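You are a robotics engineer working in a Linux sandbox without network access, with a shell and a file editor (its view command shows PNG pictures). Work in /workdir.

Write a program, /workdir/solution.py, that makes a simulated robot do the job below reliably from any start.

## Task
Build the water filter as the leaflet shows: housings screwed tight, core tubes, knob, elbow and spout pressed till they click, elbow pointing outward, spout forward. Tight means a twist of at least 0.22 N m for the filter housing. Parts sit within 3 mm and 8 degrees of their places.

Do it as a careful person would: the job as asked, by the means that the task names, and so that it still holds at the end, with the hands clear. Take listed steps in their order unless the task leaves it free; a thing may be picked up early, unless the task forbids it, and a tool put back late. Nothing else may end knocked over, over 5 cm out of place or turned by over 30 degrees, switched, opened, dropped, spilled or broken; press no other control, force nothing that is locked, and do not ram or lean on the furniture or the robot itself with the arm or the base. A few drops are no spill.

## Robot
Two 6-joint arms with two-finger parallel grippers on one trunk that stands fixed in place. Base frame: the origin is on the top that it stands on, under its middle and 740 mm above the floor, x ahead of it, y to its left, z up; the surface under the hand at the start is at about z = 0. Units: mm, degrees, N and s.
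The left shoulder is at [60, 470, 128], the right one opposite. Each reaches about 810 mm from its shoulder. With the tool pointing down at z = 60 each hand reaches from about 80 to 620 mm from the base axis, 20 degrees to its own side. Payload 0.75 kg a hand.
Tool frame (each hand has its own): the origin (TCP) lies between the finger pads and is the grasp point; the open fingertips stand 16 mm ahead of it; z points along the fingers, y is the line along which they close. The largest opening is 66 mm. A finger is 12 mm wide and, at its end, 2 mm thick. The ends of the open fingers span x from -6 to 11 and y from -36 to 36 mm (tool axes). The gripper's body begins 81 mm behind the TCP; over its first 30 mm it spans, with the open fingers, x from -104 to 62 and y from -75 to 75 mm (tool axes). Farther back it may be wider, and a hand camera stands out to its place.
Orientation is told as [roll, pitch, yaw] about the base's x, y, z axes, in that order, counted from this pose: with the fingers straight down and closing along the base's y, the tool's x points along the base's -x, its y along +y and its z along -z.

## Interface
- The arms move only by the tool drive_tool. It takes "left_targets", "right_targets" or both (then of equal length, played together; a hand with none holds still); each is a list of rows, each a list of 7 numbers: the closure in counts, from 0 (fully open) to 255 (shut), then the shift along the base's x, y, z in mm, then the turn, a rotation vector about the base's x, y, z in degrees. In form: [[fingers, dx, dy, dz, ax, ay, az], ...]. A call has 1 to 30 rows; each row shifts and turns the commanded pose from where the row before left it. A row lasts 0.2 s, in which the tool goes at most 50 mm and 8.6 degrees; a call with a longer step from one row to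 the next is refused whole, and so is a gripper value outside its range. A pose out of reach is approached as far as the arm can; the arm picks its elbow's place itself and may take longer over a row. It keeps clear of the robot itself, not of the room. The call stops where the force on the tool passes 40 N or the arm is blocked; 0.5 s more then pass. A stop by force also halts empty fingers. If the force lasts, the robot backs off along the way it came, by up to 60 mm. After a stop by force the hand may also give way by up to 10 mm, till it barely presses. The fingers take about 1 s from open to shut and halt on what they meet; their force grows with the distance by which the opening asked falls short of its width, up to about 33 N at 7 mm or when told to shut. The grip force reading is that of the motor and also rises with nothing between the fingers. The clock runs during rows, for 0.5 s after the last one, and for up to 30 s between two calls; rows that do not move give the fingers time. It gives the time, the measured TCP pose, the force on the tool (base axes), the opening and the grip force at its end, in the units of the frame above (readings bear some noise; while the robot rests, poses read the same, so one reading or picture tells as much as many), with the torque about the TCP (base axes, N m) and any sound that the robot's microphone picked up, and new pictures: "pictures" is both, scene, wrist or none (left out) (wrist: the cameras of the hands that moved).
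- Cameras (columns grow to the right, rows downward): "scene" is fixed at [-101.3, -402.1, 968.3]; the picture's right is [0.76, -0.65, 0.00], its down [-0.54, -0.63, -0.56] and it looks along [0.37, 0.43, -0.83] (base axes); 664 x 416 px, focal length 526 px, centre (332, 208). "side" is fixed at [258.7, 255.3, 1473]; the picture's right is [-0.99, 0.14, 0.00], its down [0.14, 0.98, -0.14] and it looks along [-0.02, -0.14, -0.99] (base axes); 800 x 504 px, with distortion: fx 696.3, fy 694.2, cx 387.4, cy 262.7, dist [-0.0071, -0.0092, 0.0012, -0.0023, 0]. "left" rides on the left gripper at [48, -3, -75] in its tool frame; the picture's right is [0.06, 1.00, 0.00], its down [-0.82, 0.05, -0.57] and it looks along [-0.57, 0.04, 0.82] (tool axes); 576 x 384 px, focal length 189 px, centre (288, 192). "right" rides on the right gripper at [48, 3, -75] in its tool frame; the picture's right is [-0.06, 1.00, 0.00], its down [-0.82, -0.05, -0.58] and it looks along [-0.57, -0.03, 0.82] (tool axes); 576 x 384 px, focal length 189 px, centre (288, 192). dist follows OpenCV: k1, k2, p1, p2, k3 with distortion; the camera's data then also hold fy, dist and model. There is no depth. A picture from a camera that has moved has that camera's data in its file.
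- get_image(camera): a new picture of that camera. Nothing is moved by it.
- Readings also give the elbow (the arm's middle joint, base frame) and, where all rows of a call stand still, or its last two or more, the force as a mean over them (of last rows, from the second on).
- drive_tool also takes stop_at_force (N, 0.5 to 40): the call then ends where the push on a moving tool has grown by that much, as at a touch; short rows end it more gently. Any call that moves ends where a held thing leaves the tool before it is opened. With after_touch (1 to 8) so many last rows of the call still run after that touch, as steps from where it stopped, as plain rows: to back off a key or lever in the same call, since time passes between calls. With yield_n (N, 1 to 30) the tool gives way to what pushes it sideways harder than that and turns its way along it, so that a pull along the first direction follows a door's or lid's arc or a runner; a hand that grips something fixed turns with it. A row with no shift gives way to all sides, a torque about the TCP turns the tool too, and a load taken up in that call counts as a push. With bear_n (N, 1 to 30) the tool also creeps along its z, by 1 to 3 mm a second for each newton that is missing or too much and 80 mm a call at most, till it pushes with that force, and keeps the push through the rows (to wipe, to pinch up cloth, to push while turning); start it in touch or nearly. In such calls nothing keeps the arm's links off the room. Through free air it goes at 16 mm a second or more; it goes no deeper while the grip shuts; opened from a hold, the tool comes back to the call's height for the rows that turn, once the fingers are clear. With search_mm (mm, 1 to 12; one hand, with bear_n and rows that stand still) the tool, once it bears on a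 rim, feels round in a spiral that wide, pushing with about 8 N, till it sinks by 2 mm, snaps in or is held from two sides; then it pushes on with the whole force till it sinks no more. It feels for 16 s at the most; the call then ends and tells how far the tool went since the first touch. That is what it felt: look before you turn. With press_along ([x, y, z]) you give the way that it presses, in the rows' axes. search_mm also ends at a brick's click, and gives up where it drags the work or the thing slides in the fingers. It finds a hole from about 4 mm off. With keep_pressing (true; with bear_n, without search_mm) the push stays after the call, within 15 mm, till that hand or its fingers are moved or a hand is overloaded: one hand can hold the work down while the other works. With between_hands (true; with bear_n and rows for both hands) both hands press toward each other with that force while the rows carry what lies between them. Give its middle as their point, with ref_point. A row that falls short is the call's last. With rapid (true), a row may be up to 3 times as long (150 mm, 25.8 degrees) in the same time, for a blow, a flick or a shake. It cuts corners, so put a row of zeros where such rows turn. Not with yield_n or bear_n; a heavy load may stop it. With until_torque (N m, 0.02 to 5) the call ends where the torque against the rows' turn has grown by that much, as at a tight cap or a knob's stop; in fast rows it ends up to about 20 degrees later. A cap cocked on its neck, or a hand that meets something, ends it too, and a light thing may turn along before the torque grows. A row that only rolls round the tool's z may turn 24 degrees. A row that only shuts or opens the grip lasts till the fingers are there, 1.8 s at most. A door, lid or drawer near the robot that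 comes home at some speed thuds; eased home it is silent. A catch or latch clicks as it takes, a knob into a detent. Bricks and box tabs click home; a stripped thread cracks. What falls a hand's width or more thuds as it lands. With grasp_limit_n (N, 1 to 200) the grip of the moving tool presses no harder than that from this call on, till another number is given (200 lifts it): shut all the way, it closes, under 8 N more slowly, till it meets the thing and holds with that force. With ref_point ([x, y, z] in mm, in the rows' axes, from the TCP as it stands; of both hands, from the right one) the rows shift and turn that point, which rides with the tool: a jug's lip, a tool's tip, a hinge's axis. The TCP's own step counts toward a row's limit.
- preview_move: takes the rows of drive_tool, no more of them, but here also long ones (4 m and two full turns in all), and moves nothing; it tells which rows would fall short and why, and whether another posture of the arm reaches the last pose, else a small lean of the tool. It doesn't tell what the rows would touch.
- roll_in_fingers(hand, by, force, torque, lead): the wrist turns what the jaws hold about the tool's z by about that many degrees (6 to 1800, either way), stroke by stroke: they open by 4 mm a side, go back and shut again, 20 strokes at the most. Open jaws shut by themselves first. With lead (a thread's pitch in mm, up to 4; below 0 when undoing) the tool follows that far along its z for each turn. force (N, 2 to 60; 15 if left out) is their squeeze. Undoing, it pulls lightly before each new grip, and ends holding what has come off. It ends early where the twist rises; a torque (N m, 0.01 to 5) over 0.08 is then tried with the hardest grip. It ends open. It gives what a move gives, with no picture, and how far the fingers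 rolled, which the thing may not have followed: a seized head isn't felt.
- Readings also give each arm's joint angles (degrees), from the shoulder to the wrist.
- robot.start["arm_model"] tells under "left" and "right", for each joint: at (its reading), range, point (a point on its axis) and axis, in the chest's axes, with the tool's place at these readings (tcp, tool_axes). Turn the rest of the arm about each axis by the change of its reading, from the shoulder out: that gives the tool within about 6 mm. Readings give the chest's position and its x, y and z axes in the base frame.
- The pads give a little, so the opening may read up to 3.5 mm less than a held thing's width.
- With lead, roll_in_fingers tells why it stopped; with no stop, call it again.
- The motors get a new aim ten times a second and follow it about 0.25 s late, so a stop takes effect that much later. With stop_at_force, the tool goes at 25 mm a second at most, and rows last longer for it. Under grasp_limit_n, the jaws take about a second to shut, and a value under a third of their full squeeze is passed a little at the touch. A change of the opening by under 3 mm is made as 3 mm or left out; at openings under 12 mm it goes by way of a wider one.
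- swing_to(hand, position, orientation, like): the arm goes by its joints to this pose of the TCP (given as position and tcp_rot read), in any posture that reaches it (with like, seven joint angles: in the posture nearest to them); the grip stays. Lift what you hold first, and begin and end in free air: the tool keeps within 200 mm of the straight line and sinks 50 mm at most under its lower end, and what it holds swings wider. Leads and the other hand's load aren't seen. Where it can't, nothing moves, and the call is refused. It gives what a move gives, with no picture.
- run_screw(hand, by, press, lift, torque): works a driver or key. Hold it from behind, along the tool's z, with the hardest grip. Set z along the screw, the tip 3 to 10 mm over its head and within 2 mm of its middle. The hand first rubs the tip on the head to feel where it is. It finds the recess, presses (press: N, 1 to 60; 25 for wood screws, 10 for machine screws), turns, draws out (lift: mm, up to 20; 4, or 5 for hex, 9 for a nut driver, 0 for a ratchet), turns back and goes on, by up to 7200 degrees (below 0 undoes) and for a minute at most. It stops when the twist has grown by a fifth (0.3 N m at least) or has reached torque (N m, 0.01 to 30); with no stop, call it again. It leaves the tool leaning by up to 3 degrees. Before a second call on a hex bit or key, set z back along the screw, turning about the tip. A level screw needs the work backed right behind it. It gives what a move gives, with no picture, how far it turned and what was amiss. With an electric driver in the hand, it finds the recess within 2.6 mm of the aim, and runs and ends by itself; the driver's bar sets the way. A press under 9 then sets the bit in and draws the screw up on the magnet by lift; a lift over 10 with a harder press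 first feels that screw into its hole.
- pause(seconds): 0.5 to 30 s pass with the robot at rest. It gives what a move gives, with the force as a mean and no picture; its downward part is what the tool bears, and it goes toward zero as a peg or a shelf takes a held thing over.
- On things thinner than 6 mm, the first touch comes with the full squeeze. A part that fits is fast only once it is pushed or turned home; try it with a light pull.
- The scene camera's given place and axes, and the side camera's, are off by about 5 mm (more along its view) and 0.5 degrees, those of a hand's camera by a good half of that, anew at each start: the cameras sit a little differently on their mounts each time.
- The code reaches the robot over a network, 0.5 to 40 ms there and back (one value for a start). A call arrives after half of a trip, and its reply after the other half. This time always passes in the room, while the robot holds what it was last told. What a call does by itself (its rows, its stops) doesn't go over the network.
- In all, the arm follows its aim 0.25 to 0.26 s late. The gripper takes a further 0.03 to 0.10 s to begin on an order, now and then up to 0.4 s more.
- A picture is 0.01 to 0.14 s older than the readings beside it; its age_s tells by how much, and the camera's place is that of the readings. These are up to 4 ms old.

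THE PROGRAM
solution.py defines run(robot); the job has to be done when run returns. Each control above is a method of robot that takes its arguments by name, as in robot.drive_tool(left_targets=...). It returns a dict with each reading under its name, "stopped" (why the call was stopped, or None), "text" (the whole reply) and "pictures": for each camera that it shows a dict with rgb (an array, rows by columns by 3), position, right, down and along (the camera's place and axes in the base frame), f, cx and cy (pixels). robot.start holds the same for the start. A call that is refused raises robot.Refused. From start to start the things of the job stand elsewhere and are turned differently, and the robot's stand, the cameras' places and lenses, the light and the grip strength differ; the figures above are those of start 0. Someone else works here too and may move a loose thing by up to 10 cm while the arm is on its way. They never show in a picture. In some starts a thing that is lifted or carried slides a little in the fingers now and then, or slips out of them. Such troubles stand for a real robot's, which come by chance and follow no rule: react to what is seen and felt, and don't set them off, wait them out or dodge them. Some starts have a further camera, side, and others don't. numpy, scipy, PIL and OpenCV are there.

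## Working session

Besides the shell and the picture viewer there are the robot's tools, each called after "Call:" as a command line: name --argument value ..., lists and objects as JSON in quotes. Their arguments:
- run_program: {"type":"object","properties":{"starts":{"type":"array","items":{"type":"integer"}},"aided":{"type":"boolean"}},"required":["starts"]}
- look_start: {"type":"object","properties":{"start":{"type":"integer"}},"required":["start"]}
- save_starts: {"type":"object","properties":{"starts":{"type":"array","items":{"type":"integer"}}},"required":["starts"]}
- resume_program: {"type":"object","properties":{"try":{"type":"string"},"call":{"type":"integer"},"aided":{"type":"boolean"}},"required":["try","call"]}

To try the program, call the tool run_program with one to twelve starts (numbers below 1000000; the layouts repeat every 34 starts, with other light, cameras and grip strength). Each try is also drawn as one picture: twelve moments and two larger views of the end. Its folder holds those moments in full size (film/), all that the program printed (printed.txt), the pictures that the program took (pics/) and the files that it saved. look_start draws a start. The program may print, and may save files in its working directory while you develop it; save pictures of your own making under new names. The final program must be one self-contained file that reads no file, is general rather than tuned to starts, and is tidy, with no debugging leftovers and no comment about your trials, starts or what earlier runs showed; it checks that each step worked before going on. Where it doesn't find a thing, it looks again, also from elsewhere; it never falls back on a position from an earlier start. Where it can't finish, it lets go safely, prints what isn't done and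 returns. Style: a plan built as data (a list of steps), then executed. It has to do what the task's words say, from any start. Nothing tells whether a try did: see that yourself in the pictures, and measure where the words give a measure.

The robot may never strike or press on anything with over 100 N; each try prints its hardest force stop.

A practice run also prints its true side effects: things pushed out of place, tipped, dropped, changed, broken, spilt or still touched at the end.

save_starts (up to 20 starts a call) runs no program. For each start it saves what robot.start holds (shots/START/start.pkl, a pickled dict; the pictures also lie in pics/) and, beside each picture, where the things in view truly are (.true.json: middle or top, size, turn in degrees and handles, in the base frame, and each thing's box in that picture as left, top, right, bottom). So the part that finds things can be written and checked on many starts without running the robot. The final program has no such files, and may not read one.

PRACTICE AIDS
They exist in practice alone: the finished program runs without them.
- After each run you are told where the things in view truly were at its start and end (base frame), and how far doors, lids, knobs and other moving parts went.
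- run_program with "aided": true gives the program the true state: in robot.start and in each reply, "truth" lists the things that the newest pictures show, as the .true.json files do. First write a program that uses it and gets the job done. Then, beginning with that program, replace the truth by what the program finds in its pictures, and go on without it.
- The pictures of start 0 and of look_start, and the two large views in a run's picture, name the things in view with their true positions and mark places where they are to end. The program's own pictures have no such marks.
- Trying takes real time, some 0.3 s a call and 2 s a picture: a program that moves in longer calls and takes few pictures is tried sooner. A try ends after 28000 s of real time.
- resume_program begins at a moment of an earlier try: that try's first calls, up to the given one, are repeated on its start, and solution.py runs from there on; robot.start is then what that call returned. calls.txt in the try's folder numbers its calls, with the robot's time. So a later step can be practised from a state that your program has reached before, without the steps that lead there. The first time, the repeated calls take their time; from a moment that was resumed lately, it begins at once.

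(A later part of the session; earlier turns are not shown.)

```bash
cd /workdir && cat src/job.py
```

```text
# ---------------------------------------------------------------- handling the parts

TAKE_RISE, SLACK = 45.0, 2.0
FINGERTIPS = np.array([PAD_X, 0, FINGERTIP])


@dataclass
class Step:
    """One part to fit. Heights are those of its lower end: where it meets its place, how far it goes freely
    while it is held, where it ends, and what it has to pass over on the way."""
    what: str
    kind: str
    place: tuple
    rim: float
    free: float
    seat: float
    fasten: str = "lay"
    pointing: float = 0.0
    over: float = 0.0

    @property
    def top(self):
        """The height above which the part is carried to its place."""
        return max(self.rim, self.over)

    @property
    def inside(self):
        """Below this height the part has surely gone in; after a very short way that can't be felt."""
        way = self.rim - self.free
        return self.rim - min(way / 2, 3) if way > 3.2 else np.inf

    def pose(self, height):
        return at(*self.place, height) @ spun(self.pointing)


class Handler(Workplace):
    """Takes parts up, follows them in the fingers and puts them down."""

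    def __init__(self, robot):
        super().__init__(robot)
        self.last_seen = []
        for kind in KINDS.values():
            kind.grasps = Grasps(kind, kind.grips)

    def loose(self, name):
        return [part for part in self.parts if part.name == name and part.seat is None]

    def lose(self, part, point):
        """Note that a part has to be looked for, beginning near a point."""
        self.parts.remove(part)
        self.last_seen.append((part.kind, np.array(point)))

    def look_for(self, kind):
        """Find a loose part of a kind if none is known, and how it is turned. Returns whether one is at hand."""
        if not self.loose(kind.name) and not self.search_table(kind):
            self.doubted = []
            self.missed.add(kind.name)
            raise Failure(f"no {kind.name} is to be seen")
        for part in self.loose(kind.name):
            if kind.tall and part.T[2, 2] > 0.9:
                T = self.see_turn(part)
                if T is None:
                    self.lose(part, part.T[:3, 3])
                else:
                    part.T = T
        return bool(self.loose(kind.name))

    def free_spots(self, part, radius, count):
        """Some places with room to put a part down, by turns near where it is and where both arms reach."""
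        points = np.array([(x, y, 8.0) for x in range(135, 481, 15) for y in range(-345, 481, 15)])
        room = np.min([body.gap(points, radius + 60) for body in self.standing([part])], axis=0) - radius
        anchors, spots = [(2 * part.middle + self.base.T[:3, 3]) / 3, (250, 0, 0)], []
        while len(spots) < count and room.max() > 14:
            away = np.linalg.norm(points - anchors[len(spots) % 2], axis=1)
            worth = np.where(room > 14, np.minimum(room, 50) - 0.2 * away, -np.inf)
            spots.append(at(*points[worth.argmax(), :2]))
            room[np.linalg.norm(points - points[worth.argmax()], axis=1) < 50] = 0
        return spots

    def costs_at(self, part, T, opening=approach_opening):
        """For each arm, the cost of each grasp of a part that rests at a pose."""
        return np.array([grasp_costs(arm, part.kind, T, opening, TAKE_RISE, self.standing([part])) for arm in self.arms])

    def ways(self, part, leave):
        """The ways to take a part, given the costs of leaving it. One that is cramped is just got out into the open."""
        take = self.costs_at(part, part.T)
        part.cramped = np.isinf(take).all()
        if part.cramped:
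            take, leave = self.costs_at(part, part.T, cramped_opening), np.full(leave.shape, 20.0)
        return Ways(self.arms, part, take, leave)

    def standing_stopovers(self, part):
        """Poses in which a part could be stood on the table, each with the costs of its grasps there."""
        for spot in self.free_spots(part, part.solids[0].radius, 14) if part.kind.stands else ():
            costs = self.costs_at(part, at(0, 0, 1) @ spot)
            for turns in range(1 if part.kind.round else len(TURNS)):
                yield spot @ TURNS[turns], np.roll(costs, -turns, 2)

    def lying_stopovers(self, part):
        """The same for a part that is laid down as it lay, but elsewhere and turned; or on its side, if it stood on its head."""
        middle = part.middle
        rest = at(-middle[0], -middle[1], -self.level(middle)) @ part.T if part.T[2, 2] > -0.9 else part.kind.rests[0]
        for spot in self.free_spots(part, 0.85 * part.reach, 4) if part.T[2, 2] < 0.9 else ():
            for turning in TURNS[::2]:
                yield spot @ turning @ rest, self.costs_at(part, spot @ turning @ rest)

    def permitted(self, arm, tool):
        """Whether the robot lets a hand come to a pose, with some room to spare; near the shoulder it is asked."""
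        if shoulder_room(arm, tool) > 25:
            return True
        self.park([other for other in self.arms if other is not arm])
        nearer = at(*4 * unit(arm.kin.shoulder[:2] - tool[:2, 3])) @ tool
        return arm.reaches(route(arm, at(0, 0, TAKE_RISE) @ nearer, self.obstacles(arm)) + [arm.kin.inverse(nearer)])

    def choose(self, step):
        """The easiest way to get a part of the step's kind to its place, or at least a stage nearer to it."""
        kind, parts = KINDS[step.kind], self.loose(step.kind)
        parts = [part for part in parts if self.level(part.middle) == BASE_TOP] or parts
        target, rise = self.base.T @ step.pose(step.free + 1.5), step.top - step.free + 12
        leave = np.array([grasp_costs(arm, kind, target, release_opening, rise, self.standing(), step.fasten == "click")
                          for arm in self.arms])
        leave += np.array([[10.0 * grip.lying] for grip, _ in kind.grasps.classes])
        ways = [self.ways(part, leave) for part in parts]
        for enough, stopovers in ((5, self.standing_stopovers), (13, self.lying_stopovers)):
            if min(way.best().cost for way in ways) > enough:
                for way in ways:
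                    way.widen(() if way.part.cramped else stopovers(way.part))
        while True:
            way = min(ways, key=lambda option: option.best().cost)
            best = way.best()
            if not np.isfinite(best.cost):
                for part in parts:
                    self.lose(part, part.middle)
                raise Failure(f"there is no way to bring the {step.kind} to its place")
            if self.permitted(best.arm, best.part.T @ kind.grasps.tools[best.grasp]):
                break
            way.bar(best)
        trace("choose", step.what, best.arm.hand, best.cost, kind.grasps.classes[best.grasp[0]][0].height, kind.grasps.classes[best.grasp[0]][1], int(best.grasp[1]), best.part.T[:3, 3], None if best.stopover is None else best.stopover[:3, 2:].T.ravel())  # dbg
        return best

    def confirm(self, view, part, reach):
        """A loose part's pose as a close view shows it, or None if it is not there."""
        keep("confirm", self, view.arm, part=self.parts.index(part), reach=reach)  # dbg
        kind, others, upright = part.kind, self.things([part]), part.T[2, 2] > 0.99
        leans = all(angle(part.T[2, :3], rest[2, :3]) > 4 for rest in kind.rests) and (abs(part.T[2, 2]) > 0.07 or not kind.round)
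        turns = not upright or not kind.round and not kind.tall
        if any(np.linalg.norm(part.T[:3, 3] - T[:3, 3]) < 6 for T in self.racked(kind)) and kind.name != "ring":
            reach = min(reach, 6)
        shifts = np.linspace(-reach, reach, 2 * int(reach / 1.3) + 1)
        swept = sweep([view], part, others, spread(part.T, shifts, shifts, (-8, -4, 0, 4, 8) if turns else (0,)))
        prior = (3, 3, 1.5, 2, 2, 6) if leans else (3, 3, 1.0, 0.3, 0.3, 6 if turns else 0.02)

        def tested(guess, doubt=0.0):
            score, T = examine([view], part.moved(guess), others, prior, (4, 2.5, 1.5, 1.5))
            return score - doubt, T

        tried = [tested(part.T), tested(swept)]
        if upright and turns and reach > 3:
            tried += [tested(swept @ spun(yaw), 0.04) for yaw in range(20, 360, 20)]
        score, T = max(tried, key=lambda option: option[0])
        if 0.15 < score < 0.5:
            tried += [tested(at(*unit(view.eye - apply(T, part.centre)) * way) @ T, 0.1) for way in (-5, 5)]
            score, T = max(tried, key=lambda option: option[0])
        trace("confirm", part.name, score, difference(T, part.T, part.centre), np.sort([s for s, _ in tried])[::-1][:3], "leans" * bool(leans))  # dbg
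        if score < 0.32:
            return None
        part.T = nudged(part.T, difference(T, part.T, part.centre) * (1, 1, 0, leans, leans, 1), part.centre)
        return T

    def holds(self, arm):
        return -4 < arm.width - arm.grip.width < 2

    def take(self, transfer):
        """Pick a part up; false if a close look shows that it has to be taken in another way,
        or if it eludes the hand time and again."""
        arm, part, kind = transfer.arm, transfer.part, transfer.part.kind
        grip, tool = kind.grasps.classes[transfer.grasp[0]][0], kind.grasps.tools[transfer.grasp]
        planned = part.T @ tool
        if part.misses > 3:
            self.doubted.append(part)
            self.lose(part, part.middle)
            return False
        part.misses += 1
        arm.shunned.append(planned)
        arm.open_to(cramped_opening(grip) if part.cramped else approach_opening(grip))
        self.go(arm, backed_off(planned, part, FAR - 1), picture=True)
        view = self.view(arm.hand, arm.reply)
        seen = self.confirm(view, part, 14)
        if seen is None:
            before = part.T
            if self.level(part.middle) == RACK_TOP:
                self.find_again(arm, self.rack)
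            if np.linalg.norm(difference(part.T, before)[:3]) < 5:
                self.lose(part, part.middle)
            return False
        if kind.lid and seen[2, 2] > 0.9 and stands_open(view, part.moved(seen)):
            part.T = part.T @ upturned(kind.lid)
        change = difference(part.T @ tool, planned)
        if np.linalg.norm(change[:3]) > 6 or np.linalg.norm(change[3:]) > 10:
            arm.shunned.pop()
            return False
        part.misses += 1
        above = backed_off(seen @ tool, part.moved(seen), 5)
        if part.cramped:
            arm.settle(above, across=1.0, tries=4)
        arm.follow(arm.line(above) + arm.line(seen @ tool, 10, above), picture=True)
        closer = self.confirm(self.view(arm.hand, arm.reply), part, 3)
        seen = seen if closer is None else closer
        if arm.settle(seen @ tool, across=1.3, height=1.2, lean=1.5, tries=5) > 5:
            raise Failure(f"something keeps the fingers from the {part.name}")
        if arm.borne > 2 * TOUCH:
            arm.relax()
        arm.fingers(0)
        trace("gripped", arm.width, arm.reply[arm.hand + "_gripper_force"], difference(seen @ tool, arm.T))  # dbg
        arm.part, arm.grip, arm.carried, arm.heard = part, grip, inv(arm.T) @ seen, ""
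        arm.pinch = apply(tool, FINGERTIPS - grip.depth * EZ)
        if not self.holds(arm):
            self.let_go(arm)
            self.lose(part, part.middle)
            raise Failure(f"the fingers missed the {part.name}")
        part.misses, axis = 0, arm.carried[:3, 2]
        centring = np.r_[0, -apply(arm.carried, arm.pinch)[1], 0, np.degrees(np.cross(axis, axis * (1, 0, 1)))]
        arm.carried = nudged(arm.carried, centring, arm.pinch)
        arm.follow(arm.line(at(0, 0, 35) @ arm.T, 10), picture=True, free=False)
        arm.shunned.pop()
        self.see_held(arm, self.view(arm.hand, arm.reply))
        return True

    def see_held(self, arm, view, pressed=False):
        """Measure how a part sits in the fingers, where it may have slid or swung, all the more if it was pressed.
        Returns whether it has."""
        keep("held", self, arm)  # dbg
        part, pivot, others = arm.part, arm.pinch, self.things()
        if not self.holds(arm):
            raise Failure(f"the {part.name} has slipped from the fingers")
        spin = 0.02 if part.kind.tall or part.kind.round and not arm.grip.aside else 4.0

        def fitted(carried, prior):
            axes = np.c_[np.cross(EY, carried[:3, 2]), EY, carried[:3, 2]]
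            T, agreed, count = fit([view], part.moved(arm.T @ carried), others, prior, widths=(5, 3, 2, 1.5, 1.5),
                                   place=lambda x: arm.T @ nudged(carried, np.r_[x[:3], axes @ x[3:]], pivot))
            return agreed / (count + 20), inv(arm.T) @ T, count

        firm = fitted(arm.carried, np.array([1.5, 0.7, 0.8, 2.0 if arm.grip.aside else 0.4, 0.6, spin]))
        way_out = FINGERTIP + 1 - apply(arm.carried, pivot)[2]
        slides = [arm.T @ nudged(arm.carried, np.array([x, 0, z, 0, swing, 0]), pivot)
                  for x in np.arange(-7.5, 8, 1.5) for z in np.arange(-9, np.clip(way_out, 1, 10), 1.5)
                  for swing in range(-24, 25, 3)]
        guess = inv(arm.T) @ sweep([view], part.moved(arm.T @ firm[1]), others, np.array(slides))
        slid = fitted(guess, np.array([2.5, 0.7, 2.5, 3.0 if arm.grip.aside else 0.7, 4.0, spin]))
        doubt = 0.03 if pressed else 0.09 + 4.5 / (firm[2] + 20) + 0.003 * angle(slid[1][:3, 2], firm[1][:3, 2])
        trace("held", part.name, arm.width, "SLID" * bool(slid[0] > firm[0] + doubt), firm[0], difference(firm[1], arm.carried, pivot), slid[0], difference(slid[1], arm.carried, pivot))  # dbg
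        arm.sureness, arm.carried, _ = slid if slid[0] > firm[0] + doubt else firm
        return slid[0] > firm[0] + doubt

    def best_turn(self, arm, target, rise):
        """The turn about its own axis with which a held part is most easily left at a pose, or None if it can't be."""
        turns = TURNS if arm.part.kind.round else TURNS[:1]
        tools = target @ turns @ inv(arm.carried)
        costs = pose_costs(arm, tools, release_opening(arm.grip), rise, self.standing(), SLACK, presses=True)
        return turns[costs.argmin()] if np.isfinite(costs.min()) else None

    def check_reach(self, arm, tool):
        """Make sure that a hand can still get to a pose, now that it is known how its part sits."""
        if np.isinf(pose_costs(arm, tool[None], arm.width, 0, self.standing(), 2 * SLACK)[0]):
            raise Failure(f"the {arm.part.name} sits badly in the fingers")

    def finger_room(self, arm, rest):
        """How far above a resting pose the held part has to stay, to keep the fingertips off the table."""
        tips = hand_spheres(arm.width)[:12]
        return max(0.0, 1.5 - np.min(apply(rest @ inv(arm.carried), tips[:, :3])[:, 2] - tips[:, 3]))

    def put_down(self, arm, rest):
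        """Put the held part on the table, in a pose in which it rests."""
        part, turning = arm.part, self.best_turn(arm, at(0, 0, 3 + self.finger_room(arm, rest)) @ rest, TAKE_RISE)
< truncated lines 278-446 >
...s, opening, rise, self.standing([part]), presses=True)
                          for arm in self.arms])
        if not np.isfinite(costs.min()):
            raise Failure(f"no hand can press the {step.kind}")
        arm, best = self.arms[costs.min(1).argmin()], costs.min(0).argmin()
        trace("hover", arm.hand, costs.min(), int(best))  # dbg
        arm.open_to(opening)
        self.go(arm, at(0, 0, rise) @ part.T @ tools[best], picture=True)
        seen = self.see_base(self.view(arm.hand, arm.reply))
        place = at(*apply(seen, (*step.place, height)) - height * EZ) @ spun(heading(seen[:3, 0]) + step.pointing)
        return arm, best, place @ tools[best]

    def install(self, arm, step, again):
        """Put the held part in its place and let go of it. Returns a view of it there."""
        turning = self.fitting_turn(arm, step)
        if turning is None:
            raise Failure(f"the {step.kind} sits badly in the fingers")
        arm.shunned.append(self.base.T @ step.pose(step.free) @ turning @ inv(arm.carried))
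        self.go(arm, self.base.T @ step.pose(step.top + 12) @ turning @ inv(arm.carried), picture=True)
        level = self.look_and_align(arm, step, pressed=again and step.kind == "tube")
        self.check_reach(arm, at(0, 0, step.free + 1.5) @ level)
        level = self.enter(arm, step, level)
        if step.fasten == "click" and ("snap" in arm.heard or not arm.part.kind.tall):
            self.press_held(arm, step, level)
        self.count_in(step, arm.part)
        self.let_go(arm)
        return self.view(arm.hand, arm.reply)

    def count_in(self, step, part):
        self.fitted[step.what], part.seat = part, step.pose(step.seat)
        part.T = self.base.T @ part.seat

    def see_fitted(self, step, view):
        """How far a part is from its seat (a nudge in the base's axes), or None if the view does not show it there."""
        part = self.fitted[step.what]
        keep("fitted", self, view.arm, part=self.parts.index(part), step=step.what)  # dbg
        base, others = self.see_base(view), self.things([part])

        def tested(guess, tilt, doubt=0.0):
            hue = 0.55 if step.kind == "ring" else 0.25
            score, T = examine([view], part.moved(base @ guess), others, (1.5, 1.5, 3, tilt, tilt, 5), (5, 3, 2, 1.5), hue)
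            return score - doubt, T

        tried = [tested(step.pose(height), 2) for height in np.arange(step.seat, min(step.rim + 1, step.seat + 30), 5)]
        if step.kind == "ring":
            tried += [tested(nudged(step.pose(step.rim - 6.5), np.r_[3 * way, 16 * np.cross(EZ, way)]), 5, 0.06)
                      for way in TURNS[::3, :3, 0]]
        score, T = max(tried, key=lambda option: option[0])
        trace("FITTED", step.what, score, difference(inv(base) @ T, part.seat), np.array([s for s, _ in tried]))  # dbg
        if score > 0.4:
            return difference(inv(base) @ T, part.seat)
        sunk = step.seat + 2 * part.reach < step.rim
        return np.zeros(6) if sunk and hue_miss([view], part.moved(base @ part.seat), others) < 0.45 else None

    def inspect(self, step, view=None):
        """The same, with further looks where a first view is lacking or does not tell."""
        off = self.see_fitted(step, view) if view else None
        point = apply(self.base.T, (*step.place, 0))[:2]
        for look in CHECK_LOOKS:
            if off is None:
                for view in self.look_at(self.nearest_arm(point), point, *look):
                    off = self.see_fitted(step, view)
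        return off

    def square(self, step):
        """Pinch the bend of the spout that is loose on its port, which turns it just the right way;
        once it has clicked, it can't be turned."""
        tools = np.array([hand_pose((BEND_AHEAD, 0, BEND.height), facing, tilt) @ at(-PAD_X, 0, BEND.depth - FINGERTIP)
                          for facing in (0, 180) for tilt in BEND.tilts])
        arm, _, level = self.hover(step, self.fitted[step.what], step.free, tools, FULL_OPENING, 40)
        arm.follow(arm.line(at(0, 0, step.free) @ level, 8))
        arm.settle(at(0, 0, step.free) @ level)
        arm.fingers(0)
        pinched = abs(arm.width - BEND.width) < 2.5
        trace("squared", arm.width, difference(arm.T, level), arm.reply[arm.hand + "_contact_force"], arm.reply[arm.hand + "_wrist_torque"])  # dbg
        arm.fingers(FULL_OPENING / 2)
        arm.follow(arm.line(at(0, 0, step.free + 40) @ level, 10))
        keep("squared", self, arm, part=self.parts.index(self.fitted[step.what]), step=step.what, pic=arm.play([], True, 1))  # dbg
        if not pinched:
            self.fitted.pop(step.what).seat = None
            raise Failure("the spout does not point the right way")

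    def tamp(self, step, height, tilt):
        """Press a part that stands in its place at some height home with the fingertips: across the way
        that they were set before, and one on the side that is tilted up. Returns a view of it."""
        part = self.fitted[step.what]
        thumbs = Grasps(part.kind, [part.kind.thumb])
        tools = thumbs.tools.reshape(-1, 4, 4)
        spans = (step.pose(0) @ tools)[:, :3, 1]
        price = thumbs.cost.ravel() + 0.4 * np.abs(spans @ tilt) + sum(8 * (spans @ span) ** 4 for span in self.spans[-3:])
        arm, best, level = self.hover(step, part, height, tools, part.kind.thumb.width, 16, price)
        level = at(0, 0, -THUMB_GAP) @ level
        self.spans.append(spans[best])
        arm.follow(arm.line(at(0, 0, height + 5) @ level, 10))
        arm.settle(at(0, 0, height + 4) @ level, FINGERTIPS, across=0.8, tries=3)
        arm.heard = ""
        arm.sink(at(0, 0, step.seat - 1) @ level, FINGERTIPS)
        self.press(arm, step, level, FINGERTIPS, 6, 30 if step.fasten == "click" else 10)
        trace("tamped", step.what, difference(arm.T, level, FINGERTIPS))  # dbg
        arm.relax()
        arm.follow(arm.line(at(0, 0, max(height, step.rim) + 30) @ level, 10), picture=True, free=False)
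        return self.view(arm.hand, arm.reply)

    def screw(self, step):
        """Turn a housing down its thread, stroke by stroke, until it is tight. Returns a view of it."""
        part, options = self.fitted[step.what], []
        tools = self.base.T @ step.pose(SCREW_GRIP) @ TURNS @ pose(TOOL_DOWN)
        for arm in self.arms:
            costs = pose_costs(arm, tools, FULL_OPENING, 30, self.standing([part]), presses=True)
            rolls = arm.kin.inverse(tools)[:, 5]
            options.append((np.minimum(costs, 50)[np.abs(rolls) < STROKE / 2].mean(), np.abs(rolls + STROKE / 2).argmin(), arm))
        _, first, arm = min(options, key=lambda option: option[0])
        trace("screw", arm.hand, [round(o[0], 2) for o in options], arm.kin.inverse(tools[first]))  # dbg
        arm.open_to(FULL_OPENING)
        self.go(arm, at(0, 0, 36) @ tools[first], picture=True)
        seen = self.see_base(self.view(arm.hand, arm.reply))
        goal = pose(tools[first][:3, :3], apply(seen, (*step.place, SCREW_GRIP)))
        arm.follow(arm.line(goal, 10))
        for _ in range(MOST_STROKES):
            arm.follow(between(arm, arm.q, arm.kin.inverse(goal)))
            if arm.settle(goal, across=0.9, tries=3) > 5:
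                raise Failure("something keeps the fingers from the housing")
            arm.fingers(0)
            if abs(arm.width - 2 * part.solids[-1].radius + 2) > 3:
                raise Failure("the fingers missed the housing")
            arm.push(arm.T, -5 * EZ, rows=2)
            if part.turned > LATE_TURN and arm.twist() < 0.15:
                arm.rub(np.array([0, 0, SCREW_GRIP - step.rim]), 4.0)
            stopped = self.stroke(arm, step)
            arm.relax()
            arm.fingers(FULL_OPENING)
            if stopped or arm.q[2] < STRETCHED:
                arm.resync()
            if step.what in self.fast:
                arm.follow(arm.line(at(0, 0, 45) @ arm.T, 12), picture=True)
                return self.view(arm.hand, arm.reply)
        raise Failure("the housing does not get tight")

    def stroke(self, arm, step):
        """Turn the gripped housing on, freely at first and then in ever smaller steps, until it is tight
        or has to be gripped anew. Returns whether a force has ended the stroke."""
        part = self.fitted[step.what]
        start, before, gripped = arm.q[5], part.turned, arm.width
        stopped = before < RUN_DOWN - 20 and arm.roll(min(STROKE, RUN_DOWN - before), 8, until_torque=0.3)
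        while True:
            part.turned, twist = before + arm.q[5] - start, arm.twist()
            trace("roll", part.turned, twist, arm.width, arm.reply[arm.hand + "_contact_force"])  # dbg
            if twist > (TIGHT if part.turned > NEARLY_DOWN else MOST_TWIST):
                self.fast.add(step.what)
            if stopped or step.what in self.fast or part.turned > before + STROKE - 6 or arm.width < gripped - 4:
                return stopped
            stopped = arm.roll(10 if twist < 0.18 else 3.5, 3)

    def secure(self, step, view):
        """See that a part is in its place, and screw or press it home where that is still to do."""
        soft, self.spans = step.kind == "ring", []
        for attempt in range(6):
            off = self.inspect(step, view)
            laid = step.fasten == "lay" and off is not None
            home = laid and off[2] < 2.8 + 2 * (attempt and not soft) and (attempt or np.hypot(*off[:2]) < 2.6)
            if home or step.what in self.fast:
                return
            if off is None and (attempt > 1 or not soft):
                self.trace_missing(step)
                if step.what in self.fast:
                    return
            height = step.free if off is None else step.seat + max(off[2], 0)
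            if laid and attempt > (3 if soft else 1) and height > step.rim - 10:
                part = self.fitted.pop(step.what)
                part.T, part.seat = at(0, 0, 3) @ self.base.T @ nudged(part.seat, off), None
                break
            if KINDS[step.kind].tall:
                self.square(step)
            tilt = np.zeros(3) if off is None else off[3:]
            view = self.screw(step) if step.fasten == "screw" else self.tamp(step, height, tilt)
        raise Failure(f"the {step.kind} does not go home")

    def trace_missing(self, step):
        """Look for a part that does not show in its place, and fail if it turns up elsewhere."""
        part = self.fitted.pop(step.what)
        self.parts.remove(part)
        found = self.search_near(part.kind, part.T[:3, 3]) or self.search_table(part.kind)
        if found and np.linalg.norm((found.middle - part.middle)[:2]) > 6:
            raise Failure(f"the {step.kind} is not in its place")
        self.parts = [other for other in self.parts if other is not found] + [part]
        self.count_in(step, part)
        if step.fasten == "lay":
            self.fast.add(step.what)
            print(f"The {step.what} does not show clearly in its place, but it is nowhere else.")

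    def find_strays(self, step):
        """Look for the parts that went astray. Returns whether one of them turns out to be in the step's place."""
        place = apply(self.base.T, (*step.place, 0))
        while self.last_seen:
            kind, point = self.last_seen.pop()
            if not self.search_near(kind, point) and kind.name == step.kind and np.linalg.norm((point - place)[:2]) < 60:
                self.parts.append(Part(kind))
                self.count_in(step, self.parts[-1])
                if self.inspect(step) is not None:
                    return True
                self.parts.remove(self.fitted.pop(step.what))
        return False

    def fetch(self, step):
        """Get a part into a hand that can bring it to its place. Returns the arm, or None if the part is in its place."""
        for _ in range(8):
            if self.find_strays(step):
                return None
            transfer = self.look_for(KINDS[step.kind]) and self.choose(step)
            if transfer and self.take(transfer):
                if transfer.part.cramped:
                    self.put_aside(transfer.arm)
                elif transfer.stopover is None:
                    return transfer.arm
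                else:
                    self.put_down(transfer.arm, transfer.stopover)
        raise Failure(f"the {step.kind} could not be taken")

    def raise_clear(self, arm, step):
        """After a trouble, note what a hand has lost or has to leave in its place, and raise the hand clear."""
        arm.relax()
        tip = apply(arm.T, arm.carried[:3, 3] if arm.part else FINGERTIPS)
        away = np.linalg.norm(tip[:2] - apply(self.base.T, (*step.place, 0))[:2])
        if arm.part and "snap" in arm.heard and away < 8:
            self.fast.add(step.what)
        if arm.part and (step.what in self.fast or not self.holds(arm)):
            part, arm.part = arm.part, None
            if away < 8 or step.what in self.fast:
                self.count_in(step, part)
            else:
                self.lose(part, tip)
        if not arm.part and arm.closure == 255:
            arm.fingers(arm.width + 10)
        rise = max(step.top + 12 - tip[2], 10 if arm.part else 30) if away < 40 else 30
        if arm.T[2, 3] < 280:
            arm.follow(arm.line(at(0, 0, rise) @ arm.T, 10), free=False)

    def perform(self, step):
        """Do one step, with fresh tries after a trouble."""
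        for attempt in range(TRIES):
            try:
                for arm in self.busy():
                    arm.resync()
                view, holder = None, next((arm for arm in self.arms if arm.part), None)
                if holder and (attempt % 2 == 0 or holder.sureness < 0.18 or self.fitting_turn(holder, step) is None):
                    self.put_aside(holder)
                    holder = None
                if step.what not in self.fitted:
                    arm = holder or self.fetch(step)
                    view = arm and self.install(arm, step, again=arm is holder)
                self.secure(step, view)
                for arm in self.arms:
                    arm.shunned = []
                return
            except (Failure, Interrupted, self.robot.Refused) as trouble:
                reason = str(trouble)
                trace("TROUBLE", step.what, trouble); print("TROUBLE", _T["n"], step.what, str(trouble)[:70])  # dbg
                for arm in self.busy():
                    with suppress(Interrupted, self.robot.Refused):
                        self.raise_clear(arm, step)
        raise Failure(reason)

    def leave(self):
        """Put down what is held and draw the hands back."""
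        for arm in self.busy():
            for _ in range(3):
                with suppress(Failure, Interrupted, self.robot.Refused):
                    if arm.part and self.holds(arm):
                        self.put_aside(arm)
                    arm.part = None
                    self.park([arm])
```

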